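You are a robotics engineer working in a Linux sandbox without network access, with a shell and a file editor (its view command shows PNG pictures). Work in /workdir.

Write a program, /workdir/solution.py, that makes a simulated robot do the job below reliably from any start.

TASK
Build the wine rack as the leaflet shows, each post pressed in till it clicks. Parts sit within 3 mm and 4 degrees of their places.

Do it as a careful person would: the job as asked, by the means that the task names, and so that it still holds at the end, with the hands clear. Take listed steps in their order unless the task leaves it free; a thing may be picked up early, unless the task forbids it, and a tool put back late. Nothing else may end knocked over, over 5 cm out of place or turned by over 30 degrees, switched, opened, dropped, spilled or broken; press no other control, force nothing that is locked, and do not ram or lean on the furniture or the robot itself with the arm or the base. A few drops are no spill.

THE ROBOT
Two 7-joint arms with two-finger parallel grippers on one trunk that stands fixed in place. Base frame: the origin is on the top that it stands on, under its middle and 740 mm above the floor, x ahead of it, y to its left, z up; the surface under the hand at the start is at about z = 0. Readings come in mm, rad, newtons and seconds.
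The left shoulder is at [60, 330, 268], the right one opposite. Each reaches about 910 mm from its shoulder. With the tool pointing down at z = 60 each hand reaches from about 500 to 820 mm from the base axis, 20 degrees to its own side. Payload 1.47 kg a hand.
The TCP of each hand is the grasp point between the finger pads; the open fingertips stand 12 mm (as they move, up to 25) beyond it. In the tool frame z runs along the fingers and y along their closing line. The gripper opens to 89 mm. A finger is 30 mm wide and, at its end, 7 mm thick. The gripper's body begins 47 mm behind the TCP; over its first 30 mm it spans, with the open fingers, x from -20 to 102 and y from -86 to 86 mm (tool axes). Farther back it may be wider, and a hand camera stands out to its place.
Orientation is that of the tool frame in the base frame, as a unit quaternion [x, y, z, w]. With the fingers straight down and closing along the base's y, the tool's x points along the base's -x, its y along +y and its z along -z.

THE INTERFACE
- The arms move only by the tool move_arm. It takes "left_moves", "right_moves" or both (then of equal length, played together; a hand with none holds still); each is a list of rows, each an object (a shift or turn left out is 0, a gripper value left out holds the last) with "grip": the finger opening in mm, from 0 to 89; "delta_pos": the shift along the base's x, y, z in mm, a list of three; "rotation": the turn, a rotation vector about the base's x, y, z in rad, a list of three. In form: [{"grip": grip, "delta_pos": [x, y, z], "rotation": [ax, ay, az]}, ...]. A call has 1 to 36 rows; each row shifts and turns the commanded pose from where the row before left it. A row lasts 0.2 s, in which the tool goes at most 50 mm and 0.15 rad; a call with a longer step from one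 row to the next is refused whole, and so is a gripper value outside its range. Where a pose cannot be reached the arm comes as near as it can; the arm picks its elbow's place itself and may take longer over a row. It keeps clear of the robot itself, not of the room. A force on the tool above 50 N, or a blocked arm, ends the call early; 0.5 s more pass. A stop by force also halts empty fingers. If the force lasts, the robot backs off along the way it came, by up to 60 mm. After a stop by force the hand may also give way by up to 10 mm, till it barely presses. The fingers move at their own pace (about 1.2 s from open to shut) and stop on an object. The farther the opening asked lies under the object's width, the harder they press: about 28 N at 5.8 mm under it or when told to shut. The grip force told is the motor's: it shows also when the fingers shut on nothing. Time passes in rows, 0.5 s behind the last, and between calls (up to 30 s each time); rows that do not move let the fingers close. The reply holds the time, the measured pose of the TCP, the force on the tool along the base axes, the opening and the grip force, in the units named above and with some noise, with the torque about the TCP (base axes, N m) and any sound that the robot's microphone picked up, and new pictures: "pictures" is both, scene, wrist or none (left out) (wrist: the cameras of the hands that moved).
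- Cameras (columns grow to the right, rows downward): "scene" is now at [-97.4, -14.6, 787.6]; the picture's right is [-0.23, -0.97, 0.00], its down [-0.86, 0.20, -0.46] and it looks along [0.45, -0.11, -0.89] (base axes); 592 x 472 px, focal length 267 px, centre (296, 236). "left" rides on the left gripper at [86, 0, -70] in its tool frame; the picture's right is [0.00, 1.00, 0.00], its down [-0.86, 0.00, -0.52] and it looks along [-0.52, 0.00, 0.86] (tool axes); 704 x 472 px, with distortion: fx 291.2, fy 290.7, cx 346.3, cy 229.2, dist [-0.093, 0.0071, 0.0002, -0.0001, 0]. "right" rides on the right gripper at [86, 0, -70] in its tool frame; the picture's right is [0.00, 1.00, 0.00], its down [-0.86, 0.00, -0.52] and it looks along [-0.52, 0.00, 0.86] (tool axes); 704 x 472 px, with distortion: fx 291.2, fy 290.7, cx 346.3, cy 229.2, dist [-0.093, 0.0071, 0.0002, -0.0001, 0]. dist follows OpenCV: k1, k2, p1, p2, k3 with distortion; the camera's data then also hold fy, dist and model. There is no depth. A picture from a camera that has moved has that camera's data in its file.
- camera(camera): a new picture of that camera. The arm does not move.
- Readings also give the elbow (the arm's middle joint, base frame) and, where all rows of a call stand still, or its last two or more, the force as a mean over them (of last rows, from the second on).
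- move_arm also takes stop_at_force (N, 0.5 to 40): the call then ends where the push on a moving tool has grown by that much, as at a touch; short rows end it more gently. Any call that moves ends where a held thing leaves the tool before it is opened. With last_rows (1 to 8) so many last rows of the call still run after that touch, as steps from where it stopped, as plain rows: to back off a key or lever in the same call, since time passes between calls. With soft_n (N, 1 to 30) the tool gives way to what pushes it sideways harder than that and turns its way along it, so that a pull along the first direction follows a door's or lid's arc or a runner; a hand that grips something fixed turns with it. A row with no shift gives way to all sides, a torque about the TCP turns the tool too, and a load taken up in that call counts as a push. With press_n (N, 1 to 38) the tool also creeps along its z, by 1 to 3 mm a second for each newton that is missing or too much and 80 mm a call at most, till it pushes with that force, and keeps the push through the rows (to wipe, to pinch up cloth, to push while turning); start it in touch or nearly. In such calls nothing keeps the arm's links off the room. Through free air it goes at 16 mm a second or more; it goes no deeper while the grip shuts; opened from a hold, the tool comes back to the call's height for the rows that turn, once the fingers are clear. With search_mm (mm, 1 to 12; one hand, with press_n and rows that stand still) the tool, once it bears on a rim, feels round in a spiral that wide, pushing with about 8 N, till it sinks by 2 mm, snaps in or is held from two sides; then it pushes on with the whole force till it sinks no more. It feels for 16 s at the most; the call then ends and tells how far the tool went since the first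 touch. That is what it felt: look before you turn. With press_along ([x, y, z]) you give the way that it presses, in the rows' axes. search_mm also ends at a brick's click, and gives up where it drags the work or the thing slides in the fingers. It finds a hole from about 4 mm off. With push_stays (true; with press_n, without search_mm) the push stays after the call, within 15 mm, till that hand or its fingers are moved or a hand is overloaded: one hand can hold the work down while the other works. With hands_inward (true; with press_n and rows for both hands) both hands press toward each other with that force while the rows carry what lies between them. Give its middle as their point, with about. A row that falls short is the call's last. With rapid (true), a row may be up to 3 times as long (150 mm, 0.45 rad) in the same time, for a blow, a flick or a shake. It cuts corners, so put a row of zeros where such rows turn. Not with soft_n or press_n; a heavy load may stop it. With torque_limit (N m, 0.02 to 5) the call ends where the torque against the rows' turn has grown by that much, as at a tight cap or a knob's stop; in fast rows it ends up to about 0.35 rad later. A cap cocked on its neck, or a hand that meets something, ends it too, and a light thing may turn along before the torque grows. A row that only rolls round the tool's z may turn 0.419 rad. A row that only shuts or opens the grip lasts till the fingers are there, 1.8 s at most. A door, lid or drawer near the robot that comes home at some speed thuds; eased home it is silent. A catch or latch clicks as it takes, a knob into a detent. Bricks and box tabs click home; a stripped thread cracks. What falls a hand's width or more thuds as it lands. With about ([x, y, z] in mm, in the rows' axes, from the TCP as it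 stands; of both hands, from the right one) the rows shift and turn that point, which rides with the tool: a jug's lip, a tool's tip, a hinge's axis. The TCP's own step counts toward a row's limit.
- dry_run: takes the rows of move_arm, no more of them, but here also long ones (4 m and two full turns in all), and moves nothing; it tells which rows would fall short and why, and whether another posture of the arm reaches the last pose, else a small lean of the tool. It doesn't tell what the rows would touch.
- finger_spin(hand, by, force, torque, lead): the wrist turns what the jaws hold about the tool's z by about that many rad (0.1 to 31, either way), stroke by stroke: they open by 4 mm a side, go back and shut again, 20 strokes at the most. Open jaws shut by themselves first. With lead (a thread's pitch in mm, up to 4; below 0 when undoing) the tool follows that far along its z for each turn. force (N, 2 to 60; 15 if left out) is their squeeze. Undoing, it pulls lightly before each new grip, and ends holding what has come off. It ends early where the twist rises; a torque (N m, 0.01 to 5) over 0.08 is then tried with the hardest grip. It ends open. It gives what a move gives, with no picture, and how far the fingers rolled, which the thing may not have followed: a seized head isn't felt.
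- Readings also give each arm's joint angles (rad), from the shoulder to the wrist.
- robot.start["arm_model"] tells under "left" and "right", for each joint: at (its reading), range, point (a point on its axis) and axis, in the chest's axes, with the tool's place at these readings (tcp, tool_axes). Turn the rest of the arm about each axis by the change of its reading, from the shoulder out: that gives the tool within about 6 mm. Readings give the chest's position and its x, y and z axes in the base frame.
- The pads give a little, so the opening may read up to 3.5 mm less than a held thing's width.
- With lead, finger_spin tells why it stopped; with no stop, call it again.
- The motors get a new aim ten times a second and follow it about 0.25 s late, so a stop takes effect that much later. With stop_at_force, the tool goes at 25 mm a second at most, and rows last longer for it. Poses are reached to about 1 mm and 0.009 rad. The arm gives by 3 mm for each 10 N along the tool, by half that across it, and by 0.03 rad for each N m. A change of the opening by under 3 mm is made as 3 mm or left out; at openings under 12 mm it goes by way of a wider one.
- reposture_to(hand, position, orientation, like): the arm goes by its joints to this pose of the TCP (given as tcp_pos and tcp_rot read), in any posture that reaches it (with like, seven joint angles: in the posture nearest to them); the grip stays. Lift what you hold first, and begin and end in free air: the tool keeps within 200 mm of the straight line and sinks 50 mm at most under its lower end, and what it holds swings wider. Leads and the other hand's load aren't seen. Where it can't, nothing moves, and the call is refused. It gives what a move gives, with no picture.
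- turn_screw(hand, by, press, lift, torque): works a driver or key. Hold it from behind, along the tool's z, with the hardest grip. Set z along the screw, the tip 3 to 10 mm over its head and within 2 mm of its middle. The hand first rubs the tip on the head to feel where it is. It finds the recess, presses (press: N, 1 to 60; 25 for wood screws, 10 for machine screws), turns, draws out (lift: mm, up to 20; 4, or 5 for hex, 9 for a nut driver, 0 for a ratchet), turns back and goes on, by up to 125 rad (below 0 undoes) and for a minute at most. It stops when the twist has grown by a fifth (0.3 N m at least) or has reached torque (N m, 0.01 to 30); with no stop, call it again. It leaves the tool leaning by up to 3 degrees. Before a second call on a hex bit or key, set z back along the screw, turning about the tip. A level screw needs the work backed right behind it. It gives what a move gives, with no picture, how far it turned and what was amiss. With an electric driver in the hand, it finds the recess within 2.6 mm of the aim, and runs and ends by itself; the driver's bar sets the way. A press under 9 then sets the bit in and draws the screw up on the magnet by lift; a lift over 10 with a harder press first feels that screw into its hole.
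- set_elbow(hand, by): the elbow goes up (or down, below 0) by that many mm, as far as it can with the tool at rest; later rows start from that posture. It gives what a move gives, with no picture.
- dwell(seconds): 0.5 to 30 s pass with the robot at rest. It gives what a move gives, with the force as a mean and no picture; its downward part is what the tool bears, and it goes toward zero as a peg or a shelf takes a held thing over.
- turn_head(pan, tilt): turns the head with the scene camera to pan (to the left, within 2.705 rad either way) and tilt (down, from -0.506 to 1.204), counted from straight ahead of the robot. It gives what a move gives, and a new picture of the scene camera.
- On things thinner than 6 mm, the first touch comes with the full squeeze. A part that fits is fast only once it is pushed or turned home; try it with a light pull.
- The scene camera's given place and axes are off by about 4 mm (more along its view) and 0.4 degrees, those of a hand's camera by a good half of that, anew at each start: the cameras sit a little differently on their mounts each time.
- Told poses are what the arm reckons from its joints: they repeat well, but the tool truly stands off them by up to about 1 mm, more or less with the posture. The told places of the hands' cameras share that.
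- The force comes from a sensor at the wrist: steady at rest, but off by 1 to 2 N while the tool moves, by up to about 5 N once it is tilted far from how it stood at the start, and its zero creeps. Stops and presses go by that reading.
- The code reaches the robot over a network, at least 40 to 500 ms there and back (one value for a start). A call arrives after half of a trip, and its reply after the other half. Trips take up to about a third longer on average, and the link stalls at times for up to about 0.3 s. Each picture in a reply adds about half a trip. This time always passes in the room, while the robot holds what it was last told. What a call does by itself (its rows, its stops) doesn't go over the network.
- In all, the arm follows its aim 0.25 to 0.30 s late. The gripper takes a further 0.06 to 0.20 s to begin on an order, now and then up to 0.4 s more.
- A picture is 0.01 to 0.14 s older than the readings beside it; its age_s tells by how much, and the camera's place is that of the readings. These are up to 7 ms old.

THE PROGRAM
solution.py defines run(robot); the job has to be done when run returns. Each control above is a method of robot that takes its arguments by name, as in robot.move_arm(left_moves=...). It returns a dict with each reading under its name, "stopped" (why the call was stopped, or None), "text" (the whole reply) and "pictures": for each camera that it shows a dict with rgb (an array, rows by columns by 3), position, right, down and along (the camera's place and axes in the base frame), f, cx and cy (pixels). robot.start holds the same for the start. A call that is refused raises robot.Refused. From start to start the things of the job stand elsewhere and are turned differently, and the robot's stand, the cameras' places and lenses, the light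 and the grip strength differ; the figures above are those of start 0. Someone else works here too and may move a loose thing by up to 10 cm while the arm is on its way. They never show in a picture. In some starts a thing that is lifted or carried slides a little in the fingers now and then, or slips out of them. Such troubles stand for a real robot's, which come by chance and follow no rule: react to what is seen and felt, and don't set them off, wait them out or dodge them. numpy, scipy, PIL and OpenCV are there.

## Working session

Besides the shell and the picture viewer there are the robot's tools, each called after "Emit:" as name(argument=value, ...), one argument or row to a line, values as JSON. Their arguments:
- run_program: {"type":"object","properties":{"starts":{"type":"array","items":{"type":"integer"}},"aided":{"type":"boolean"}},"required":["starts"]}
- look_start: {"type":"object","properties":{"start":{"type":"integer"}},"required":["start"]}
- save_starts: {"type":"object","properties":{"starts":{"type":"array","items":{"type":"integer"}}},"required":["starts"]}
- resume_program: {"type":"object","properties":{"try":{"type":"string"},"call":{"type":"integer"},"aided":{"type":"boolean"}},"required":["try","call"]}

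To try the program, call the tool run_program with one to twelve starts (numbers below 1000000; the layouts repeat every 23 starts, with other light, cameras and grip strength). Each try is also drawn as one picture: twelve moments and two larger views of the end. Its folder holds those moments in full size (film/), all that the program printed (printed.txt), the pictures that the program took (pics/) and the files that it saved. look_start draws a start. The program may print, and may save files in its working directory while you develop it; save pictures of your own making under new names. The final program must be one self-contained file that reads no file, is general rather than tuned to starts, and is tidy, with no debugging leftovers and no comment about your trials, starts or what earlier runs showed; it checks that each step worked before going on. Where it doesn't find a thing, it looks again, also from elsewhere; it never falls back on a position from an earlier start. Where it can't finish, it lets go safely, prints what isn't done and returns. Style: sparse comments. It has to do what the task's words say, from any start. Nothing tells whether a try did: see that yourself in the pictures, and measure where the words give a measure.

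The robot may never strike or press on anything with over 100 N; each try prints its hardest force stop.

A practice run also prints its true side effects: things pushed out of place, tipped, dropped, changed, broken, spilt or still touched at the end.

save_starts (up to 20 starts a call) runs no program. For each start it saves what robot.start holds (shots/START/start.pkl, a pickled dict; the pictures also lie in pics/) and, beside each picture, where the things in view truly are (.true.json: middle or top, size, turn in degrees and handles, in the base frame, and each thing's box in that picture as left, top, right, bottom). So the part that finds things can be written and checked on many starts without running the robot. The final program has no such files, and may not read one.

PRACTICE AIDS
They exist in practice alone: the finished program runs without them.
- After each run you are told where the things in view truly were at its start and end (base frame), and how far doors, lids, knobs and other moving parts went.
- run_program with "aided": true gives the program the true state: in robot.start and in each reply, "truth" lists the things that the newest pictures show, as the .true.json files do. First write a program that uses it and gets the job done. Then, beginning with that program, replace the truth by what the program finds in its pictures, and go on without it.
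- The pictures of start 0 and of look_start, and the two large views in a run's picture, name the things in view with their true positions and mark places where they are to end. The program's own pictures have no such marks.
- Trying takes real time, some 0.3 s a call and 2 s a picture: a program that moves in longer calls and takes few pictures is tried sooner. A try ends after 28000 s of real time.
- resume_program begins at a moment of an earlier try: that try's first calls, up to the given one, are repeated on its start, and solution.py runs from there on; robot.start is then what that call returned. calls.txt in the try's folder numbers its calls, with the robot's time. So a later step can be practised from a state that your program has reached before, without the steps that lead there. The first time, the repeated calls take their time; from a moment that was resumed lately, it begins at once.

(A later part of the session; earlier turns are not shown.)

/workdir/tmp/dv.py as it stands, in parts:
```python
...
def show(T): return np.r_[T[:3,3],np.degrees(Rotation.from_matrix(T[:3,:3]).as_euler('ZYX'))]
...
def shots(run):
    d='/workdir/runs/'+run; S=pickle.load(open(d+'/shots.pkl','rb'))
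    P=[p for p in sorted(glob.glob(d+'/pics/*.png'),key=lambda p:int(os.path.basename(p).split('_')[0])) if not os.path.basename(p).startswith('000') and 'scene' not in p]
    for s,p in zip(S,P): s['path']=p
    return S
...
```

```bash
cd /workdir; cat src/b_shapes.py src/c_search.py; cat tmp/vs.py; ls runs runs/016_start2
```

```text
from a_geom import *  # DEV


# ---------------------------------------------------------------- shapes (mm)

PEG_X, PEG_Y, PEG_LENGTH = 110.0, 65.0, 14.0
THIN_PEG, THICK_PEG, HOLE_R = 4.3, 5.7, 5.85
BOARD, RAIL_HEIGHT, POST_BODY, WIDTH = 22.0, 36.0, 66.0, 22.0
TIER = RAIL_HEIGHT + POST_BODY
HOLDER_SOCKETS = (-97.5, -32.5, 32.5, 97.5)
SIGNS = (-1, 1)


def box(centre, half, rot=np.eye(3), round_=False):
    """A solid as rows: centre, three axes, half sizes, and a flag for a cylinder along z."""
    return np.vstack([centre, np.asarray(rot).T, half, [round_, 0, 0]]).astype(float)


def span(x, y, z):
    low, high = np.sort([x, y, z]).T
    return box((low + high) / 2, (high - low) / 2)


def placed(T, solids):
    """Solids (n, 6, 3) carried by one frame or by a stack of frames."""
    out = np.broadcast_to(solids, T.shape[:-2] + solids.shape).copy()
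    out[..., :4, :] = solids[:, :4] @ np.swapaxes(T[..., None, :3, :3], -1, -2)
    out[..., 0, :] += T[..., None, :3, 3]
    return out


def grown(solids, by):
    out = solids.copy()
    out[..., 4, :] += by
    return out


def lowest(solids):
    return solids[..., 0, 2] - (np.abs(solids[..., 1:4, 2]) * solids[..., 4, :]).sum(-1)


def highest(solids):
    return 2 * solids[..., 0, 2] - lowest(solids)


class Shape:
    """Sharp edges, round sides, points on the faces and solids of a part, about its own middle."""

    def __init__(self, colour):
        self.colour = colour
        self.edges, self.sides, self.skin, self.solids = [], [], [], []

    def edge(self, points, tangents, face_a, face_b, weight):
        rows = np.broadcast_arrays(points, tangents, face_a, face_b, np.full(3, float(weight)))
        self.edges.append(np.stack(rows, 1))

    def line(self, a, b, face_a, face_b, weight=1.0, step=5.0):
        a, b = np.array(a, float), np.array(b, float)
        count = max(1, round((np.linalg.norm(b - a) - 3) / step))
        t = (np.arange(count)[:, None] + 0.5) / count
        self.edge(a + t * (b - a), unit(b - a), face_a, face_b, weight)

    def ring(self, centre, radius, up, outward, weight=1.0, count=16):
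        angle = np.arange(count) * 2 * np.pi / count
        radial = np.stack([np.cos(angle), np.sin(angle), 0 * angle], 1)
        self.edge(centre + radius * radial, np.cross(EZ, radial), up * EZ, outward * radial, weight)

    def rod(self, x, y, z, radius, weight=1.0, step=3.0):
        self.solids.append(box([x, y, np.mean(z)], [radius, radius, abs(z[1] - z[0]) / 2], round_=True))
        self.sides += [[x, y, h, radius, weight] for h in np.arange(min(z) + 2, max(z) - 1.9, step)]

    def peg(self, x, y, foot, up, radius):
        self.rod(x, y, (foot, foot + up * (PEG_LENGTH - 0.5)), radius, 1.5, 2.0)
        self.ring([x, y, foot + up * (PEG_LENGTH - 1.2)], radius - 0.1, up, 1)

    def slab(self, x, y, z, weight=1.0, step=5.0, skip=()):
        limits = np.array([x, y, z], float)
        for along in range(3):
            i, j = [k for k in range(3) if k != along]
            for si, sj in itertools.product((0, 1), repeat=2):
                if (along, sj) in skip:
                    continue
                ends = np.zeros((2, 3))
                ends[:, along], ends[:, i], ends[:, j] = limits[along], limits[i, si], limits[j, sj]
                self.line(*ends, SIGNS[si] * np.eye(3)[i], SIGNS[sj] * np.eye(3)[j], weight, step)
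        self.solids.append(span(x, y, z))

    def paint(self, xs, ys, zs, normal):
        self.skin += [[point, normal] for point in itertools.product(xs, ys, zs)]

    def finish(self):
        self.edges = np.concatenate(self.edges)
        self.sides = np.array(self.sides, float).reshape(-1, 5)
        self.skin, self.solids = np.array(self.skin, float), np.array(self.solids)
        low = (self.solids[:, 0] - self.solids[:, 4]).min(0)
        high = (self.solids[:, 0] + self.solids[:, 4]).max(0)
        self.half = (high - low) / 2
        return self


def base_shape():
    shape = Shape("base")
    shape.slab((-134.6, 134.6), (-87.6, 87.6), (-17.6, 3.2), 0.5, 7.0)
    for sx, sy in itertools.product(SIGNS, SIGNS):
        shape.peg(sx * PEG_X, sy * PEG_Y, 4, 1, THIN_PEG)
    shape.paint(np.linspace(-125, 125, 9), np.linspace(-78, 78, 6), [4], EZ)
    return shape.finish()


def rail_shape(colour, notch, depth, middle=47.0):
    shape, top, side = Shape(colour), RAIL_HEIGHT / 2, WIDTH / 2
    shape.slab((-125, 125), (-side, side), (-top, top), skip=[(0, 1)])
    shape.solids = [span((-125, 125), (-side, side), (-top, top - depth))]
    inner, outer = middle - notch, middle + notch
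    for x in ((-125, -outer), (-inner, inner), (outer, 125)):
        shape.solids.append(span(x, (-side, side), (top - depth - 2, top)))
        for s in SIGNS:
            shape.line([x[0], s * side, top], [x[1], s * side, top], s * EY, EZ)
    radius = (notch ** 2 + depth ** 2) / (2 * depth)
    opening = math.asin(notch / radius)
    angle = np.linspace(-0.85, 0.85, round(notch / 2))[:, None] * opening
    inward = -np.sin(angle) * EX + np.cos(angle) * EZ
    for s, t in itertools.product(SIGNS, SIGNS):
        x = s * middle + t * notch
        wall = -t * math.sin(opening) * EX + math.cos(opening) * EZ
        shape.line([x, -side, top], [x, side, top], wall, EZ, step=2.5)
        centre = np.array([s * middle, t * side, top - depth + radius])
        shape.edge(centre - radius * inward, np.cross(inward, EY), t * EY, inward, 1.0)
        shape.ring([s * PEG_X, 0, t * top], HOLE_R, t, -1, 1.5, 20)
    xs = np.linspace(-120, 120, 25)
    shape.paint([-120, -95, -85, -8, 0, 8, 85, 95, 120], [-5, 5], [top], EZ)
    shape.paint(xs[np.abs(np.abs(xs) - PEG_X) > 8], [0], [-top], -EZ)
    for s in SIGNS:
        shape.paint(xs, [s * side], [-4], s * EY)
    return shape.finish()


def post_shape():
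    shape = Shape("black")
    shape.rod(0, 0, (-POST_BODY / 2, POST_BODY / 2), WIDTH / 2 - 0.2)
    for s in SIGNS:
        shape.ring([0, 0, s * (POST_BODY / 2 - 0.4)], WIDTH / 2 - 0.3, s, 1, 1.0, 24)
        shape.peg(0, 0, s * POST_BODY / 2, s, THIN_PEG if s > 0 else THICK_PEG)
    for angle in np.arange(8) * np.pi / 4:
        out = np.array([math.cos(angle), math.sin(angle), 0])
        shape.paint([out[0] * 10], [out[1] * 10], np.linspace(-26, 26, 7), out)
    return shape.finish()


def bar_shape():
    shape, side = Shape("red"), WIDTH / 2
    shape.slab((-79.6, 79.6), (-side + 0.4, side - 0.4), (-1.4, 15.4), step=4.0)
    xs = np.linspace(-50, 50, 11)
    for s in SIGNS:
        shape.peg(s * PEG_Y, 0, -2, -1, THICK_PEG)
        shape.paint(xs, [s * side], [7], s * EY)
        shape.paint(xs, [-5, 5], [7 + 9 * s], s * EZ)
    return shape.finish()


def holder_shape():
    """The block that the posts come in; its x axis runs under their row."""
    shape = Shape("ochre")
    shape.slab((-122.5, 122.5), (-24, 80), (-9, 9), 0.6, 7.0)
    for s in SIGNS:
        shape.ring([s * PEG_Y, 60, 9], 6.5, 1, -1)
    shape.paint(np.linspace(-115, 115, 11), [22, 40, 70], [9], EZ)
    return shape.finish()


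SHAPES = {"base": base_shape(), "neck rail": rail_shape("pine", 15.1, 10.8),
          "bottle rail": rail_shape("walnut", 32.0, 16.0), "post": post_shape(),
          "top bar": bar_shape(), "holder": holder_shape()}


def joined(shapes, poses):
    """Upright shapes as one."""
    whole = Shape(shapes[0].colour)
    for shape, pose in zip(shapes, poses):
        edges, sides = shape.edges.copy(), shape.sides.copy()
        edges[:, :4] = edges[:, :4] @ pose[:3, :3].T
        edges[:, 0] += pose[:3, 3]
        sides[:, :3] = apply(pose, sides[:, :3])
        whole.edges.append(edges)
        whole.sides += list(sides)
        whole.solids += list(placed(pose, shape.solids))
    whole.skin = shapes[0].skin
    return whole.finish()


def fingertip(opening):
    """How far the fingertips stand beyond the TCP."""
    return math.sqrt(55.0 ** 2 - (opening / 2 - 9) ** 2) - 30


def gripper_solids(opening):
    """Fingers first (six solids), then the body, the camera and the wrist."""
    tip, inside = fingertip(opening), opening / 2
    knuckle = np.array([np.interp(opening, [22, 40, 60, 89], v) for v in ([55, 64, 73, 81], [-44, -50, -58, -69])])
    root = np.array([inside + 10, tip - 46])
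    along = unit(knuckle - root)
    solids = []
    for s in SIGNS:
        solids.append(span((-15.5, 15.5), (s * inside, s * (inside + 7.5)), (tip - 10, tip)))
        solids.append(span((-15.5, 15.5), (s * inside, s * (inside + 13)), (tip - 42, tip - 10)))
        solids.append(span((-17, 17), (s * inside, s * (inside + 16)), (-60, tip - 42)))
    for s in SIGNS:
        middle = (root + knuckle) / 2
        rot = np.array([[1, 0, 0], [0, s * along[0], -along[1]], [0, along[1], s * along[0]]])
        solids.append(box([0, s * middle[0], middle[1]], [10, np.linalg.norm(knuckle - root) / 2 + 5, 8], rot))
        solids.append(span((-8, 8), (s * 45, s * (knuckle[0] + 7)), (-92, knuckle[1])))
    solids += [span((-24, 31), (-52, 52), (-80, -47)), span((-36, 38), (-52, 52), (-160, -80)),
               span((38, 80), (-6, 6), (-125, -88)), span((72, 114), (-16, 16), (-100, -54)),
               span((-42, 42), (-42, 42), (-215, -160))]
    return np.array(solids)
from c_vision import *  # DEV


# ---------------------------------------------------------------- searching by colour

ANYWHERE = np.array([[-3000.0, -3000.0], [3000.0, 3000.0]])
RAILS = ("neck rail", "bottle rail")


class Cloud:
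    """The colours that some views show at the cells of a block of space."""

    CELL = 5.0

    def __init__(self, views, low, high, solids=NO_SOLIDS, table=ANYWHERE):
        axes = [np.arange(a, b + 1, self.CELL) for a, b in zip(low, high)]
        self.low, self.shape, self.points = np.array(low, float), [len(axis) for axis in axes], lattice(*axes)
        self.labels = np.array([view.labels_at(self.points, solids, table) for view in views])
        self.seen = (self.labels != UNSEEN).sum(0)

    def votes(self, colour):
        return (self.labels == LABEL[colour]).sum(0)

    def evidence(self, colour):
        share = (self.votes(colour) - self.votes("table")) / np.maximum(self.seen, 2)
        return ndimage.gaussian_filter(np.maximum(share, 0).reshape(self.shape), 0.7, mode="nearest")

    def erase(self, colour, pose, half):
        within = (np.abs(apply(inverse(pose), self.points)) < half).all(1)
        self.labels[within & (self.labels == LABEL[colour])] = OTHER

    def best_place(self, colour, core, halo, attitudes, heights, random):
        """The pose that has most of the colour at its core points and least at its halo points."""
        field = np.pad(self.evidence(colour), 1)
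        offsets = np.concatenate([core, halo])
        weights = np.r_[np.full(len(core), 1 / len(core)), np.full(len(halo), -0.5 / max(len(halo), 1))]

        def scores(centres, rots, order):
            cells = (centres[:, None] + offsets @ np.swapaxes(rots, -1, -2) - self.low) / self.CELL + 1
            return ndimage.map_coordinates(field, np.moveaxis(cells, -1, 0), order=order, prefilter=False) @ weights

        z = self.points[:, 2]
        seeds = self.points[(field[1:-1, 1:-1, 1:-1].ravel() > 0.25) & (z >= heights[0]) & (z <= heights[1])]
        if not len(seeds):
            return None, 0.0
        seeds = random.permutation(seeds)[:int(6e6 / len(attitudes) / len(offsets))]
        table = np.array([scores(seeds, rot, 0) for rot in attitudes])
        attitude, seed = np.unravel_index(table.argmax(), table.shape)
        pose, level = frame(seeds[seed], attitudes[attitude]), np.allclose(attitudes[:, 2, 2], 1)
        for size in (1, 1, 0.6, 0.4, 0.25):
            twists = size * random.normal(size=(300, 6)) * ([7, 7, 0, 0, 0, 0.05] if level else [6, 6, 4, 0.07, 0.07, 0.07])
            found = scores(pose[:3, 3] + twists[:, :3], rotvec(twists[:, 3:]) @ pose[:3, :3], 1)
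            pose = twisted(pose, twists[np.argsort(-found)[:12]].mean(0))
        return pose, found.max()


def attitudes(yaws, tilts=(0,)):
    """Rotations of the x axis to so many headings at each of these tilts (degrees)."""
    return Rotation.from_euler("ZY", [(yaw * 360 / yaws, tilt) for tilt in tilts for yaw in range(yaws)
                                      if tilt or yaw < yaws / 2], degrees=True).as_matrix()


def footprint(length, width):
    """Points inside a flat rectangle and points round it."""
    xs, ys = np.linspace(-1, 1, 11) * (length / 2 - 5), np.linspace(-1, 1, 1 + int(width / 30)) * max(width / 2 - 11, 0)
    sides = lattice(xs[1::2], np.array(SIGNS) * (width / 2 + 9), [0])
    return lattice(xs, ys, [0]), np.concatenate([sides, lattice(np.array(SIGNS) * (length / 2 + 8), ys, [0])])


def resting_poses(kind, axis):
    """How a part whose length runs along the x axis of `axis` may rest on the table or in a holder."""
    flat = frame(axis[:3, 3] * [1, 1, 0], rotvec(EZ * heading(axis)))
    if kind == "base":
        return [flat @ frame(18 * EZ)]
    if kind == "holder":
        return [flat @ turn(EZ, a) @ frame([0, -28, 9]) for a in (0, np.pi)]
    if kind == "post" and abs(axis[2, 0]) > 0.7:
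        return [frame(flat[:3, 3] + 51 * EZ)]
    if kind == "post":
        return [flat @ frame(11 * EZ) @ turn(EY, s * np.pi / 2) for s in SIGNS]
    height, off = (16, 7) if kind == "top bar" else (18, 0)
    return ([flat @ frame(height * EZ) @ turn(EX, a) for a in (0, np.pi)]
            + [flat @ frame(11 * EZ) @ turn(EX, s * np.pi / 2) @ frame(-off * EZ) for s in SIGNS])


def leaning_poses(kind, axis):
    if kind == "post":
        return [axis @ turn(EY, s * np.pi / 2) for s in SIGNS]
    return [axis @ turn(EX, k * np.pi / 4) @ frame(-7 * EZ * (kind == "top bar")) for k in range(8)]


LOOSE = stiffness(12, 0.25)
NEARLY_FLAT = stiffness([20, 20, 3], [0.01, 0.01, 0.3])
WIDE_REACH = (9.0, 5.0, 3.0, 1.5)


def best_views(views, pose, solids, count=5):
    spots = apply(pose, np.vstack([np.eye(3), -np.eye(3)]) * [50, 12, 20])
    worth = [view.sees(spots, [solids]).mean() / np.linalg.norm(view.pose[:3, 3] - pose[:3, 3]) for view in views]
    return [views[i] for i in np.argsort(worth)[::-1][:count] if worth[i] > 0]


def locate(kind, cloud, random, leaning=False):
    """Takes the likeliest patch for this kind of part out of the cloud, as a frame with x along its length."""
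    shape = SHAPES[kind]
    length, width = (POST_BODY, WIDTH) if kind == "post" else 2 * shape.half[:2]
    if kind == "post":
        turns, heights = attitudes(24, (0, 20, 40, 65, 90)), (5, 300)
    elif leaning and width < 30:
        turns, heights = attitudes(60, (0, 6, 13, 22, 35)), (5, 300)
    else:
        turns, heights = attitudes(72), (10, 25) if kind == "top bar" else (15, 15)
    axis, score = cloud.best_place(shape.colour, *footprint(length, width), turns, heights, random)
    if score < 0.15:
        return None
    cloud.erase(shape.colour, axis, [length / 2 + 8, width / 2 + 5, 22])
    return axis


def credit(shape, fit, views, solids):
    """How well the views bear out a fit, by its edges and by its colour."""
    return min(fit.support, 1.5 * tint(shape, fit.pose, views, solids))


def fit_sliding(shape, pose, views, solids, prior):
    """A fit that is also tried some way along the part's length, where few edges tell its place."""
    first = Fit(shape, pose, views, solids, prior, WIDE_REACH)
    along = first.pose[:3, shape.half.argmax()]
    return max([first] + [Fit(shape, shifted(first.pose, way * along), views, solids, prior) for way in (-18, -9, 9, 18)],
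               key=lambda fit: fit.support - 0.02 * (fit is not first))


def identify(kind, axis, views, solids, leaning=False):
    """The best fit among the ways that such a part can lie along this axis, and its credit."""
    shape, views = SHAPES[kind], best_views(views, axis, solids)
    trials = [(pose, NEARLY_FLAT if kind == "top bar" else ON_TABLE) for pose in resting_poses(kind, axis)]
    if leaning and kind != "base":
        trials += [(pose, LOOSE) for pose in leaning_poses(kind, axis)]

    def merit(fit):
        return fit.support - 0.03 * (fit.prior is LOOSE)

    fits = [Fit(shape, pose, views, solids, prior, WIDE_REACH) for pose, prior in trials]
    first = np.array([f.support for f in fits])  # DEV
    fits = [fit_sliding(shape, fit.pose, views, solids, fit.prior) for fit in sorted(fits, key=merit)[-3:]]
    best = max(fits, key=merit)
    report("   identify", kind, show(axis), show(best.pose), first, np.array([f.support for f in fits]), len(views), tint(shape, best.pose, views, solids))  # DEV
    return best, credit(shape, best, views, solids)


def find_table(ground):
    """The table's corners (low, high) from a cloud of the plane z = 0."""
    grey = (ground.votes("table") > ground.seen / 3).reshape(ground.shape[:2])
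    patches, _ = ndimage.label(ndimage.binary_opening(grey, iterations=2))
    sizes = np.bincount(patches.ravel())
    grey = (patches > 0) & (sizes[patches] > 0.05 * sizes[1:].max())
    spans = [np.flatnonzero(grey.sum(1 - axis) > 25)[[0, -1]] for axis in (0, 1)]
    return ground.low[:2] + ground.CELL * np.array(spans).T


def find_leaflet(ground, table, random):
    """The leaflet's stand as a solid that leans back from its foot, or none."""
    ground.labels[:, ground.points[:, 0] > table[1, 0] - 10] = OTHER
    across = np.linspace(-205, 205, 15)
    core = np.concatenate([lattice([0, 8], across, [0]), lattice([40, 80], [-205, 205], [0])])
    halo = np.concatenate([lattice([-14], across, [0]), lattice([0, 40, 80], [-225, 225], [0])])
    turns = Rotation.from_rotvec(np.outer(np.linspace(-0.8, 0.8, 33), EZ)).as_matrix()
    foot, score = ground.best_place("cream", core, halo, turns, (0, 0), random)
    report("   leaflet", show(foot), score)  # DEV
    if score < 0.15:
        return NO_SOLIDS
    return placed(foot @ turn(EY, 0.3), span((-12, 330), (-222, 222), (0, 330))[None])
from dv import *
def shotview(run,n):
    S=shots(run); s=min(S,key=lambda s:abs(s['n']-n)); v=mkview(s,{}); v.lens.error=s['error']; return v,s
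if __name__=='__main__':
    run=sys.argv[1]; ims=[]; k=float(os.environ.get('K',1))
    for n in sys.argv[2:]:
        v,s=shotview(run,int(n)); P=[Part(k_,p) for k_,p,h in s['parts']]; print(s['n'],s['path'],show(s['pose']))
        im=draw(v,P,k=2,rot=False) if not os.environ.get('RAW') else cv2.resize(np.array(Image.open(s['path']).convert('RGB')),None,fx=2,fy=2,interpolation=cv2.INTER_CUBIC)
        ims.append(cv2.resize(im,None,fx=k/2,fy=k/2,interpolation=cv2.INTER_AREA))
    save(ims,2 if k<=1.2 else 1)
runs:
003_start1
004_start1
005_start1
006_start1
007_start1
008_start0
008_start12
008_start21
009_start21
009_start3
010_start23
010_start24
010_start25
010_start26
010_start27
010_start28
010_start29
010_start30
010_start31
010_start32
010_start33
010_start34
011_start2
011_start4
012_start1
012_start2
012_start4
012_start7
013_start1
013_start7
014_start1
015_start1
016_start1
016_start13
016_start2
016_start4
016_start7
017_start13

runs/016_start2:
calls.txt
film
film.png
pics
printed.txt
shots.pkl
solution.py
trace.txt
```

```bash
cd /workdir; for s in 2 4; do echo == $s; awk '/^STEP/{st=$2} /^    rack|sits|SETB/{print st,$0}' runs/016_start$s/trace.txt | awk '$1>=9' | head -60 | cut -c1-130; done
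```

```text
== 2
9     rack [-0.39  0.44  0.02] 0.1 0.75 929.0
9     rack [-0.16 -0.06  0.01] -0.02 0.75 935.0
9     rack [ 0.13 -0.06  0.01] -0.03 0.75 874.0
9     sits [-0.22 -0.78  2.    0.   -0.   -0.11] 0.86 0.83 100.0
10     rack [ 1.62 -0.06  0.01] -0.02 0.77 1019.5
10     rack [-0.1   0.    0.01] 0.01 0.78 930.5
10     rack [-0.14  0.06  0.  ] 0.0 0.79 945.5
10     sits [ 1.29 -0.65  1.32  0.    0.15 -0.02] 0.92 0.9 100.0
11     rack [-0.39  0.04  0.  ] 0.02 0.82 764.5
11     rack [0.26 0.17 0.01] -0.04 0.78 720.0
11     rack [-0.16 -0.12  0.  ] 0.02 0.81 787.5
11     sits [ 0.23 -0.09  1.77 -0.    0.24  0.12] 0.88 0.84 99.0
12     rack [0.2  0.02 0.  ] -0.1 0.74 458.5
12     rack [0.58 0.04 0.  ] 0.03 0.77 433.5
12     rack [ 0.48 -0.93  0.01] 0.3 0.81 595.0
12     sits [ 0.71 -0.5   3.09 -0.    0.18 -0.03] 0.91 0.87 98.0
13     rack [-1.5  -0.29  0.  ] -0.15 0.79 684.5
13     rack [-0.15  0.11  0.  ] -0.02 0.78 642.5
13     rack [ 0.32 -0.    0.  ] 0.04 0.81 689.0
13     sits [ 0.18 -1.01  2.33 -0.08  0.52 -0.04] 0.93 0.84 157.0
14     rack [0.01 0.36 0.  ] -0.11 0.85 611.0
14     rack [-0.06 -0.06 -0.  ] -0.04 0.84 588.5
14     rack [0.02 0.47 0.  ] 0.08 0.86 624.5
14     sits [-0.24 -0.7   1.39 -0.45  0.2  -0.22] 0.86 0.8 153.0
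15     rack [ 0.13 -0.67  0.  ] -0.04 0.79 728.5
15     rack [ 0.53  0.43 -0.  ] -0.04 0.81 710.0
15     rack [-1.38  0.21  0.01] 0.23 0.78 842.0
15     sits [-5.01  0.04  2.97  0.12 -0.68  0.  ] 0.91 0.87 88.0
16     rack [2.14 0.22 0.  ] -0.23 0.7 721.0
16     rack [ 0.75 -0.34  0.01] 0.02 0.68 678.5
16     rack [ 1.67 -0.82  0.01] 0.1 0.64 795.0
16     sits [-0.68 -6.36  3.4  -0.46 -1.58  0.47] 0.95 0.09 88.0
16     rack [ 0.26 -0.84  0.02] -0.3 0.37 4319.5
16     sits [-0.18 -6.08  2.45 -0.48 -0.11  1.01] 0.76 0.14 494.0
16 SETBACK the top bar doesn't sit
16     rack [-1.5   0.13  0.02] -0.72 0.35 3932.0
16     rack [-2.12  0.24 -0.1 ] -0.8 0.35 3907.5
16     rack [10.63 18.43 -0.11] -0.13 0.18 3468.0
16     rack [ -8.27 -17.48  -0.12] -0.84 0.18 3853.0
16     rack [11.95 -6.3  -0.11] 0.45 0.25 3839.5
16     rack [22.26  9.97 -0.12] -0.88 0.19 3358.0
16     rack [  5.52 -23.05  -0.12] 0.21 0.19 3733.0
16     rack [-15.47   5.69  -0.11] 0.1 0.27 4041.0
16     rack [-8.56 24.68 -0.12] -0.94 0.18 3606.5
16     rack [-23.81  -8.48  -0.12] -0.36 0.18 3957.0
16     rack [-1.8   0.81  0.01] -0.14 0.37 3457.0
16     rack [-2.6   0.48 -0.1 ] -1.1 0.37 4857.0
16     rack [ 6.78 18.59 -0.12] -1.74 0.22 4529.5
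16     rack [ -8.65 -14.73  -0.12] -3.87 0.18 4987.5
16     rack [13.12 -6.77 -0.11] -1.07 0.22 4893.0
16     rack [22.17 10.64 -0.12] -1.72 0.18 4627.0
16     rack [  5.85 -21.77  -0.12] -2.19 0.17 5079.0
16     rack [-21.3   10.13  -0.12] -0.87 0.22 4540.0
16     rack [-10.15  25.44  -0.11] -0.9 0.18 4277.0
16     rack [-26.4   -4.77  -0.12] -2.52 0.17 4845.0
16 SETBACK no top bar can be reached
16     rack [-3.06  0.83  0.02] -0.34 0.33 3752.5
16     rack [-3.37  0.93 -0.1 ] -0.47 0.33 3750.5
16     rack [ 7.5  19.   -0.12] -2.28 0.19 3348.0
16     rack [ -8.6  -15.8   -0.12] -3.95 0.17 3867.5
== 4
9     rack [ 0.91  0.42 -0.  ] 0.02 0.77 700.0
9     rack [-0.22  0.19  0.  ] -0.02 0.83 669.0
9     rack [ 0.13 -0.34 -0.  ] 0.02 0.78 636.5
9     sits [ 0.2   0.44  0.56 -0.    0.07 -0.24] 0.89 0.88 101.0
10     rack [-0.9  -0.05  0.  ] -0.04 0.86 426.0
10     rack [-0.15  0.05  0.  ] -0.02 0.85 456.5
10     rack [ 0.33 -0.21 -0.  ] -0.07 0.83 389.0
10     sits [ 0.17  0.36  0.53  0.   -0.04 -0.18] 0.91 0.9 100.0
11     rack [ 0.25  0.19 -0.  ] 0.05 0.84 618.5
11     rack [-0.09 -0.23 -0.  ] -0.04 0.83 566.0
11     rack [-0.07 -0.03  0.  ] -0.02 0.86 801.5
11     sits [-0.67  0.1   1.62 -0.   -0.29 -0.04] 0.86 0.84 99.0
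12     rack [-0.27 -0.26  0.01] 0.0 0.89 783.0
12     rack [-0.07  0.18  0.01] 0.01 0.86 761.0
12     rack [ 0.28 -0.25  0.  ] 0.04 0.88 764.5
12     sits [-0.36  0.7   0.81 -0.   -0.13 -0.12] 0.88 0.88 99.0
13     rack [-0.27 -0.25 -0.  ] -0.14 0.82 486.0
13     rack [-0.19 -0.37  0.  ] -0.04 0.87 509.0
13     rack [ 0.24  0.48 -0.  ] 0.06 0.82 484.0
13     sits [ 0.74  0.47  1.25  0.7   0.35 -0.01] 0.93 0.91 141.0
14     rack [-0.23  0.51  0.  ] 0.36 0.8 796.5
14     rack [-0.03  0.41  0.  ] 0.02 0.81 721.5
14     rack [-0.07 -0.58 -0.  ] -0.09 0.78 831.0
14     sits [-0.34 -0.37 -0.58  0.24  0.04 -0.18] 0.91 0.88 179.5
15     rack [ 1.33 -0.85 -0.01] -0.01 0.78 729.0
15     rack [ 0.17 -0.99 -0.01] -0.08 0.74 746.5
15     rack [ 0.74  0.2  -0.01] -0.12 0.64 859.0
15     sits [-3.78 -3.12 -1.79  0.28 -0.78  0.38] 0.92 0.21 83.0
15     rack [ 0.1  -0.45 -0.01] 0.02 0.39 5107.5
15     sits [-0.21 -2.45 -3.26  0.16  0.07  4.94] 0.75 0.28 501.0
15 SETBACK the top bar doesn't sit
15     rack [-1.58  2.77 -0.02] -0.01 0.34 4816.5
15     rack [-1.79  3.68  0.  ] -0.05 0.35 4803.0
15     rack [16.    8.15  0.02] 1.51 0.22 4943.5
15     rack [-18.42  -1.75   0.02] 0.62 0.19 4796.5
15     rack [ 1.7  -8.05  0.01] 0.33 0.3 4813.0
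15     rack [20.37 -4.48  0.02] 1.16 0.22 4928.0
15     rack [-12.54 -15.75   0.02] 0.3 0.2 4782.0
15     rack [-5.67 17.09  0.01] -0.06 0.26 4655.5
15     rack [11.22 22.74  0.02] 0.82 0.2 4810.5
15     rack [-22.17  13.63   0.02] 0.18 0.19 4670.5
15     rack [-2.03  0.42 -0.  ] -0.22 0.32 4012.5
15     rack [-2.12  1.3   0.01] -0.34 0.37 7521.0
15     rack [16.77  7.94  0.02] 0.69 0.17 8195.0
15     rack [-18.1   -5.58   0.02] 0.55 0.17 7282.0
15     rack [  1.55 -11.13   0.02] -0.03 0.28 7636.0
15     rack [20.97 -9.8   0.02] -0.08 0.17 8219.5
15     rack [-13.57 -20.38   0.02] 0.3 0.16 7298.0
15     rack [-5.96 16.77  0.02] 0.84 0.27 7331.0
15     rack [10.   24.86  0.03] 0.24 0.17 7892.0
15     rack [-23.55  12.66   0.02] 0.72 0.17 7066.5
15     rack [ 1.91 -0.95 -0.  ] 0.26 0.47 740.5
15 SETBACK the rack is not where it was
15     rack [-1.04  0.65 -0.02] 0.11 0.33 4597.0
15     rack [-1.22  0.92  0.  ] 0.1 0.33 4590.0
15     rack [15.93  6.07  0.02] 1.09 0.22 4884.5
15     rack [-18.32  -2.43   0.02] 1.11 0.17 4544.5
15     rack [ 1.87 -9.58  0.01] 0.07 0.27 4622.0
15     rack [20.27 -7.34  0.02] 1.05 0.2 4896.0
15     rack [-11.12 -18.66   0.02] 1.11 0.18 4576.0
```

```bash
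cd /workdir; grep -n "^STEP 16" -A45 runs/016_start2/trace.txt | cut -c1-170 | head -70; cat tmp/dv.py
```

```text
602:STEP 16 top bar call 400
603-  pick right [ 429.77 -624.33   15.92   25.18   -0.03  178.58] grasp [ 25.  -0. -20.   0.   0. 180.] 44.0 0.46
604-   #401 t=576/681 left rep dq 0.03  -> [563.9, 245.0, 393.3] F[0.2, 0.4, -0.8] w44.0 
605-   #402 t=578/682 left rep dq 0.03  -> [356.4, 637.1, 389.9] F[-0.5, -0.1, -0.8] w44.0 
606-   #403 t=579/683 right 1 rows [0 0 0] 44.0  -> [357.1, -636.3, 390.6] F[0.3, -0.7, -0.9] w43.5 
607-   #404 t=581/684 right rep dq 0.02  -> [451.5, -610.0, 145.9] F[0.1, -0.8, -0.7] w43.5 
608-   #405 t=582/684 right 1 rows [-0.2 -0.3 -0. ]   -> [451.2, -611.4, 146.1] F[0.4, -0.7, -0.6] w43.5 
609-    confirm top bar [ 429.88 -623.99   15.71   24.96    0.25  178.9 ] [ 0.11  0.34 -0.21] 0.93 0.93 132.0
610-   #407 t=583/686 right 4 rows [  1.1  -1.4 -80.5]   -> [452.2, -612.4, 65.1] F[0.3, -0.7, -0.7] w43.5 
611-    confirm top bar [ 429.76 -623.38   16.47   24.97    0.52  179.27] [-0.12  0.61  0.76] 0.92 0.92 122.0
612-   #409 t=586/688 right 3 rows [  0.3  -0.1 -29.1]  {'stop_at_force': 6} -> [451.9, -612.2, 36.7] F[0.4, -0.6, -0.7] w43.5 
613-   #410 t=587/689 right 1 rows [0 0 0] 0.0  -> [451.9, -612.2, 36.8] F[0.5, -0.8, -0.9] w21.9 
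614-   #411 t=588/690 right 3 rows [-0.1  0.4 19.9]   -> [452.0, -612.0, 56.8] F[0.4, -0.5, -1.3] w21.9 
615-   #412 t=590/691 right 4 rows [-0.9  2.  89.9]   -> [451.1, -610.0, 146.7] F[0.3, -0.6, -1.1] w21.9 
616-    in hand [-0.23  0.4   0.09 -0.03 -0.   -0.05] 0.84 [-0.23  0.33  0.3  -0.02 -0.16 -0.29] 0.86 95.0
617-   #414 t=592/694 right rep dq 0.02  -> [450.8, -610.9, 307.2] F[0.3, -0.4, -1.1] w21.9 
618-   #415 t=594/695 right rep dq 0.09  -> [513.0, -259.4, 248.2] F[0.1, -0.8, -1.3] w21.9 
619-   #416 t=596/697 right rep dq 0.06  -> [485.5, -21.9, 293.2] F[0.3, -1.0, -1.5] w21.9 
620-   #417 t=597/698 right rep dq 0.01  -> [485.9, -21.7, 213.6] F[0.2, -1.1, -1.2] w21.9 
621-   #418 t=599/699 right 3 rows [-2.2 69.8  5.6]   -> [483.7, 47.5, 219.2] F[0.3, -1.1, -1.4] w21.9 
622-    in hand [-0.23  0.41  0.08 -0.06  0.02 -0.02] 0.78 [-0.21  0.41  0.36 -0.06 -0.15 -0.1 ] 0.79 95.0
623-   #420 t=600/700 left 1 rows [0 0 0] 44.0  -> [357.3, 636.0, 390.0] F[0.1, 0.4, -0.5] w44.0 
624-   #421 t=603/703 left rep dq 0.01  -> [474.5, 398.3, 171.7] F[0.8, 1.4, -1.1] w44.0 
625-   #422 t=606/705 left rep dq 0.02  -> [453.7, 160.9, 185.9] F[0.7, 0.9, -1.3] w44.0 
626-   #423 t=607/705 left 1 rows [  0.2 -20.5  -1.1]   -> [454.1, 141.0, 184.6] F[0.9, 1.1, -1.0] w44.0 
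627-   #424 t=610/707 left 6 rows [  1.6 -49.9  -4. ]  {'stop_at_force': 6} -> [455.5, 90.7, 181.0] F[0.9, 1.2, -1.1] w44.0 
628-   #425 t=611/708 left 1 rows [0 0 0] 0.0  -> [455.8, 90.8, 180.8] F[0.8, 0.9, -0.8] w21.9 
629-   #426 t=612/709 right 1 rows [0 0 0] 44.0  -> [483.6, 47.6, 218.9] F[0.1, -1.1, -1.1] w44.0 
630-   #427 t=615/711 right 4 rows [  2.1 -69.7  -5.7]   -> [486.1, -21.2, 214.0] F[0.3, -1.0, -1.2] w44.0 
631-   #428 t=616/712 right rep dq 0.00  -> [487.2, -21.0, 294.3] F[0.1, -0.9, -1.0] w44.0 
632-   #429 t=619/715 right rep dq 0.06  -> [357.3, -636.3, 390.7] F[0.4, -0.6, -0.7] w44.0 
633-    in hand [-0.74  0.59 -0.09  0.03 -0.03  0.01] 0.84 [-2.28  0.58 -0.02  0.02  0.04  0.11] 0.86 60.0
634-   #431 t=622/719 left rep dq 0.05  -> [147.9, -25.8, 453.7] F[-0.2, 0.4, -1.0] w21.9 
635-   #432 t=623/720 left rep dq 0.00  -> [147.8, -25.7, 394.0] F[-0.4, 0.4, -0.7] w21.9 
636-   #433 t=625/721 left 3 rows [  0.3  -0.9 -50.1]   -> [148.2, -25.8, 343.9] F[-0.3, 0.8, -0.8] w21.9 
637-    in hand [-0.02  0.53 -0.05 -0.   -0.    0.01] 0.77 [-0.09  0.55 -1.09 -0.07 -0.39  0.09] 0.88 58.0
638-    SLID
639-    rack [2.14 0.22 0.  ] -0.23 0.7 721.0
640-    bearer 13 [0.38 1.2  0.01] 0.87 141.0
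641-    bearer 14 [-0.19  0.41  0.01] 0.83 100.0
642-   #435 t=626/723 left 2 rows [  2.5   1.5 -38.4]   -> [150.8, -25.2, 305.4] F[-0.5, 0.2, -0.8] w21.9 
643-    in hand [-0.04  0.01  0.02 -0.    0.01  0.  ] 0.88 [-1.69 -0.02  0.53  0.02  0.36  0.  ] 0.9 58.0
644-    rack [ 0.75 -0.34  0.01] 0.02 0.68 678.5
645-    bearer 13 [0.67 0.77 0.02] 0.76 141.0
646-    bearer 14 [-0.19 -0.02  0.01] 0.64 75.0
647-   #437 t=627/724 left 1 rows [ 0.9  0.  -6.7]   -> [152.1, -25.0, 298.2] F[-0.3, 0.4, -0.8] w21.9 
import sys; sys.path.insert(0,'/workdir/src')
from c_search import *
import c_search
import pickle,json,time
from PIL import Image
np.set_printoptions(precision=2,suppress=True,linewidth=160)
def tcp(r,h): return frame(r[h+'_tcp_pos'],Rotation.from_quat(r[h+'_tcp_rot']).as_matrix())
def truth(s):
    th={}
    for c in ['scene','left','right']:
        for t in json.load(open(f'/workdir/shots/{s%23}/pics/000_{c}.true.json'))['things']: th[(t['name'],tuple(t['centre']))]=t
    parts=[]
    for t in th.values():
        k={'wine rack base':'base','rack post':'post'}.get(t['name'],t['name']); yaw=np.radians(t['yaw'])
        R=rotvec(EZ*yaw)
        if k=='top bar': R=R@rotvec(EZ*np.pi/2)@rotvec(EX*np.radians(t['tilt']))
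        p=Part(k,frame(t['centre'],R)); p.tilt=t['tilt']
        if k!='post': parts.append(p)
    ps=np.array([t['centre'] for t in th.values() if t['name']=='rack post']); x0=ps[:,0].min()
    for y,yaw in ((ps[:,1].max(),0),(ps[:,1].min(),np.pi)):
        parts.append(Part('holder',frame([x0+97.5,y,9],rotvec(EZ*yaw))))
        for i in range(4): parts.append(Part('post',frame([x0+65*i,y,51])))
    return parts
def besides(parts):
    return lambda p: np.concatenate([NO_SOLIDS]+[grown(o.solids,-.5) for o in parts if o is not p])
def draw(view,parts,k=2,rot=True,crop=None,others=None):
    im=cv2.resize(np.clip(view.image,0,255).astype(np.uint8),None,fx=k,fy=k,interpolation=cv2.INTER_CUBIC)
    for p in parts:
        m=Matches(view,p.shape,p.pose,besides(others or parts)(p),1.0)
        if not len(m.points): continue
        r=m.linearise(p.pose)[0]
        for u,e,w in zip(view.project(apply(p.pose,m.points)),r,m.weights):
            c=(0,255,0) if (abs(e)<.6 and w>.1) else (0,100,255) if (abs(e)<1.2 and w>.1) else (255,0,0)
            x,y=np.round((u+.5)*k-.5).astype(int); im[y:y+1+(k>2),x:x+1+(k>2)]=c
            if k<=2: cv2.circle(im,(int(x),int(y)),1,c,-1)
    if rot: im=im[::-1,::-1]
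    if crop: im=im[crop[1]*k:crop[3]*k,crop[0]*k:crop[2]*k]
    return np.ascontiguousarray(im)
def save(ims,cols=2,path='/workdir/tmp/m.png'):
    w=max(i.shape[1] for i in ims);h=max(i.shape[0] for i in ims)
    M=np.zeros((h*((len(ims)+cols-1)//cols),w*min(cols,len(ims)),3),np.uint8)
    for k,i in enumerate(ims): M[(k//cols)*h:(k//cols)*h+i.shape[0],(k%cols)*w:(k%cols)*w+i.shape[1]]=i
    Image.fromarray(M).save(path)
def show(T): return np.r_[T[:3,3],np.degrees(Rotation.from_matrix(T[:3,:3]).as_euler('ZYX'))]
import glob,os
def shots(run):
    d='/workdir/runs/'+run; S=pickle.load(open(d+'/shots.pkl','rb'))
    P=[p for p in sorted(glob.glob(d+'/pics/*.png'),key=lambda p:int(os.path.basename(p).split('_')[0])) if not os.path.basename(p).startswith('000') and 'scene' not in p]
    for s,p in zip(S,P): s['path']=p
    return S
def mkview(s,lenses):
    v=View(dict(s['meta'],rgb=np.array(Image.open(s['path']).convert('RGB'))),lenses.setdefault(s['hand'],Lens()),s['pose'],s['opening']); v.blockers=s['blockers']; v.hand=s['hand']; v.shot=s
    return v
def views(run):
    L={}; return [mkview(s,L) for s in shots(run)]
VERB=[True]
c_search.show=show; c_search.report=lambda *a:VERB[0] and print(*[round(x,2) if isinstance(x,float) else x for x in a])
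```

```bash
cd /workdir; grep -n "^STEP 16" -A85 runs/016_start2/trace.txt | cut -c1-170 | tail -42; cd tmp; python - <<'E'
from dv import *
S=shots('016_start2')
print([s['n'] for s in S if s['n']>430][:14])
for s in S[::12]: print(s['n'],s['hand'],show(s['error']))
for n in (40,100,200,300,380,434,443):
    s=min(S,key=lambda s:abs(s['n']-n)); print(n,[show(p) for k,p,h in s['parts'] if k=='base'])
s=min(S,key=lambda s:abs(s['n']-434))
for k,p,h in s['parts']: print(k,show(p),h)
E
```

```text
646-    bearer 14 [-0.19 -0.02  0.01] 0.64 75.0
647-   #437 t=627/724 left 1 rows [ 0.9  0.  -6.7]   -> [152.1, -25.0, 298.2] F[-0.3, 0.4, -0.8] w21.9 
648-   #438 t=629/727 left 11 rows [ -0.1   0.  -30.9]  {'stop_at_force': 12} -> [151.2, -25.6, 297.4] F[-0.5, 0.2, -0.5] w21.9 ["stopped in row 5 (left hand): the force 
649-    down [  1.     0.09 -15.66   0.18   0.11   0.03] [-0.5  0.2 -0.5] [] 
650-   #439 t=635/739 left 3 rows [0 0 0]  {'press_n': 14, 'search_mm': 3, 'press_along': [0, 0, -1]} -> [148.9, -26.0, 283.6] F[-0.2, 1.0, 0.4] w21.9 ['the left tool wen
651-    search [ 2.26  1.97 -1.85 -0.39  0.33  0.16] [-0.2  1.   0.4] [] ['the left tool went since the first touch: [-2.3, -0.4, -13.7]']
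652-   #440 t=637/744 left 7 rows [ -0.4   3.2 -11.6]   -> [148.9, -25.8, 283.5] F[0.2, 2.4, 20.5] w21.9 
653-      bear 20 20.0 [ 0.   0.2 -0.1  0.   0.   0. ] [ 0.2  2.4 20.5] []
654-   #441 t=638/746 left 2 rows [-0.1  0.9 -3.2]   -> [148.8, -25.2, 281.7] F[0.2, 0.7, 21.7] w21.9 
655-      bear 26 25.5 [-0.1  0.8 -1.9 -0.  -0.   0. ] [ 0.2  0.7 21.7] []
656-   #442 t=639/748 left 2 rows [ 0.4 -3.3 12.8]   -> [148.3, -24.9, 281.6] F[0.7, 0.0, 0.0] w21.9 
657-    pressed [ 1.51  2.99  0.15 -0.39  0.3   0.32] [0.7 0.  0. ] [] 
658-   #443 t=640/750 left 1 rows [0 0 0] 44.0  -> [148.3, -24.9, 281.6] F[-0.2, 0.4, -0.4] w43.5 
659-   #444 t=641/750 left 3 rows [-0.6  0.3 89.9]   -> [147.3, -24.1, 371.6] F[0.0, 0.0, -0.8] w43.5 
660-    rack [ 1.67 -0.82  0.01] 0.1 0.64 795.0
661-    sits [-0.68 -6.36  3.4  -0.46 -1.58  0.47] 0.95 0.09 88.0
662-   #446 t=644/753 left rep dq 0.05  -> [452.2, 212.9, 253.4] F[-0.3, -0.1, -1.1] w43.5 
663-   #447 t=647/754 left rep dq 0.04  -> [358.4, 635.3, 389.8] F[-0.2, 0.1, -0.3] w43.5 
664-   #448 t=649/755 right 1 rows [0 0 0] 89.0  -> [357.9, -636.1, 390.1] F[0.1, -0.8, -0.6] w88.7 
665-   #449 t=652/757 right rep dq 0.04  -> [237.1, -118.0, 351.8] F[-0.1, -0.6, -1.0] w88.7 
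666-   #450 t=654/757 right rep dq 0.03  -> [104.1, -64.5, 392.3] F[0.1, -0.7, -1.0] w88.7 
667-   #452 t=656/759 right rep dq 0.04  -> [141.6, -103.8, 357.1] F[0.4, -0.4, -0.6] w88.7 
668-   #453 t=657/759 right rep dq 0.05  -> [126.9, -86.3, 391.9] F[0.7, -0.9, -1.0] w88.7 
669-   #455 t=659/761 right rep dq 0.05  -> [227.0, -108.0, 383.5] F[0.2, -0.6, -0.9] w88.7 
670-   #456 t=662/763 right rep dq 0.07  -> [180.6, -31.3, 392.0] F[0.4, -1.0, -0.7] w88.7 
671-   #458 t=664/765 right rep dq 0.06  -> [159.1, -9.8, 392.1] F[0.1, -0.6, -0.6] w88.7 
672-    rack [ 0.26 -0.84  0.02] -0.3 0.37 4319.5
673-    sits [-0.18 -6.08  2.45 -0.48 -0.11  1.01] 0.76 0.14 494.0
674-SETBACK the top bar doesn't sit
675-   #460 t=667/768 right 1 rows [0 0 0] 89.0  -> [159.4, -10.0, 391.8] F[0.2, -0.7, -0.7] w88.7 
676-   #461 t=670/769 right rep dq 0.05  -> [170.0, -90.9, 407.0] F[0.2, -0.6, -0.9] w88.7 
677-   #462 t=671/770 right rep dq 0.04  -> [102.3, -62.2, 391.6] F[0.5, -1.0, -0.9] w88.7 
678-   #464 t=673/772 right rep dq 0.05  -> [181.9, -138.6, 383.5] F[0.3, -0.5, -0.8] w88.7 
679-   #465 t=676/773 right rep dq 0.08  -> [169.6, -113.8, 392.7] F[0.2, -0.7, -0.9] w88.7 
680-   #466 t=679/774 right rep dq 0.10  -> [156.4, -84.8, 391.8] F[0.4, -0.9, -0.8] w88.7 
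681-   #468 t=681/776 right rep dq 0.07  -> [178.9, -63.3, 391.3] F[0.4, -1.0, -0.8] w88.7 
682-   #470 t=684/778 right rep dq 0.09  -> [156.5, -8.8, 391.5] F[0.2, -0.7, -0.8] w88.7 
683-    rack [-1.5   0.13  0.02] -0.72 0.35 3932.0
684-    rack [-2.12  0.24 -0.1 ] -0.8 0.35 3907.5
685-    rack [10.63 18.43 -0.11] -0.13 0.18 3468.0
686-    rack [ -8.27 -17.48  -0.12] -0.84 0.18 3853.0
687-    rack [11.95 -6.3  -0.11] 0.45 0.25 3839.5
[434, 436, 445, 451, 454, 457, 459, 463, 467, 469, 471, 477, 479, 481]
7 left [0. 0. 0. 0. 0. 0.]
41 right [1.16 2.3  2.18 0.04 0.01 0.1 ]
84 right [1.16 2.3  2.18 0.04 0.01 0.1 ]
130 right [1.16 2.3  2.18 0.04 0.01 0.1 ]
175 right [1.16 2.3  2.18 0.04 0.01 0.1 ]
219 left [-1.56  2.82  4.5   0.15 -0.05  0.17]
265 left [-1.56  2.82  4.5   0.15 -0.05  0.17]
311 left [-1.56  2.82  4.5   0.15 -0.05  0.17]
357 left [-1.56  2.82  4.5   0.15 -0.05  0.17]
436 left [-1.56  2.82  4.5   0.15 -0.05  0.17]
481 left [-1.56  2.82  4.5   0.15 -0.05  0.17]
514 right [1.16 2.3  2.18 0.04 0.01 0.1 ]
553 left [-1.56  2.82  4.5   0.15 -0.05  0.17]
587 right [1.16 2.3  2.18 0.04 0.01 0.1 ]
624 left [-1.56  2.82  4.5   0.15 -0.05  0.17]
657 right [1.16 2.3  2.18 0.04 0.01 0.1 ]
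696 left [-1.56  2.82  4.5   0.15 -0.05  0.17]
730 right [1.16 2.3  2.18 0.04 0.01 0.1 ]
768 left [-1.56  2.82  4.5   0.15 -0.05  0.17]
802 right [1.16 2.3  2.18 0.04 0.01 0.1 ]
841 left [-1.56  2.82  4.5   0.15 -0.05  0.17]
874 right [1.16 2.3  2.18 0.04 0.01 0.1 ]
916 right [1.16 2.3  2.18 0.04 0.01 0.1 ]
40 [array([237.98, -95.71,  17.98, 154.29,  -0.  ,  -0.  ])]
100 [array([238.23, -96.08,  17.99, 154.28,  -0.  ,  -0.01])]
200 [array([236.76, -96.09,  17.99, 154.33,  -0.  ,  -0.03])]
300 [array([237.93, -95.5 ,  18.07, 154.33,   0.01,  -0.04])]
380 [array([238.5 , -96.02,  18.09, 154.32,   0.01,  -0.1 ])]
434 [array([237.12, -95.81,  18.1 , 154.6 ,   0.01,  -0.1 ])]
443 [array([240.01, -95.93,  18.11, 154.68,   0.01,  -0.08])]
base [237.12 -95.81  18.1  154.6    0.01  -0.1 ] False
holder [ 342.18 -465.5     9.01  179.91   -0.     -0.  ] False
post [363.9  -84.28  91.11 154.6    0.    -0.1 ] False
post [165.57  10.21  91.09 154.6    0.01  -0.1 ] False
post [ 308.75 -201.72   90.89  154.6     0.01   -0.1 ] False
post [ 110.32 -106.69   90.87  154.6     0.01   -0.1 ] False
holder [342.26 285.59   9.01   0.01   0.     0.  ] False
post [ 110.38 -106.16  192.72  154.6     0.01   -0.1 ] False
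post [ 309.09 -201.68  192.75  154.6     0.01   -0.09] False
post [364.28 -83.16 192.97 154.59   0.01  -0.1 ] False
post [165.24  11.46 192.94 154.59   0.01  -0.09] False
neck rail [264.75 -36.82  40.22 154.62  -0.02  -0.1 ] False
neck rail [264.06 -36.93 243.91 154.7   -0.01  -0.1 ] False
neck rail [264.43 -35.82 142.13 154.55  -0.01  -0.09] False
bottle rail [ 209.41 -153.95  141.85  154.42    0.01   -0.08] False
bottle rail [ 209.32 -154.2    40.01  154.53   -0.01   -0.11] False
bottle rail [ 208.91 -154.07  243.7   154.28   -0.03   -0.1 ] False
top bar [ 336.63 -142.48  263.75 -115.26    0.1     0.01] False
top bar [ 137.25  -47.52  323.85 -115.19   -0.     -0.21] True
```

```bash
cd /workdir/tmp; K=2 python vs.py 016_start2 451 459
```

```text
451 /workdir/runs/016_start2/pics/496_right.png [ 104.1   -64.5   392.3  -156.9    -5.71  179.89]
459 /workdir/runs/016_start2/pics/504_right.png [ 159.1    -9.8   392.1    67.22   -5.69 -179.93]
```

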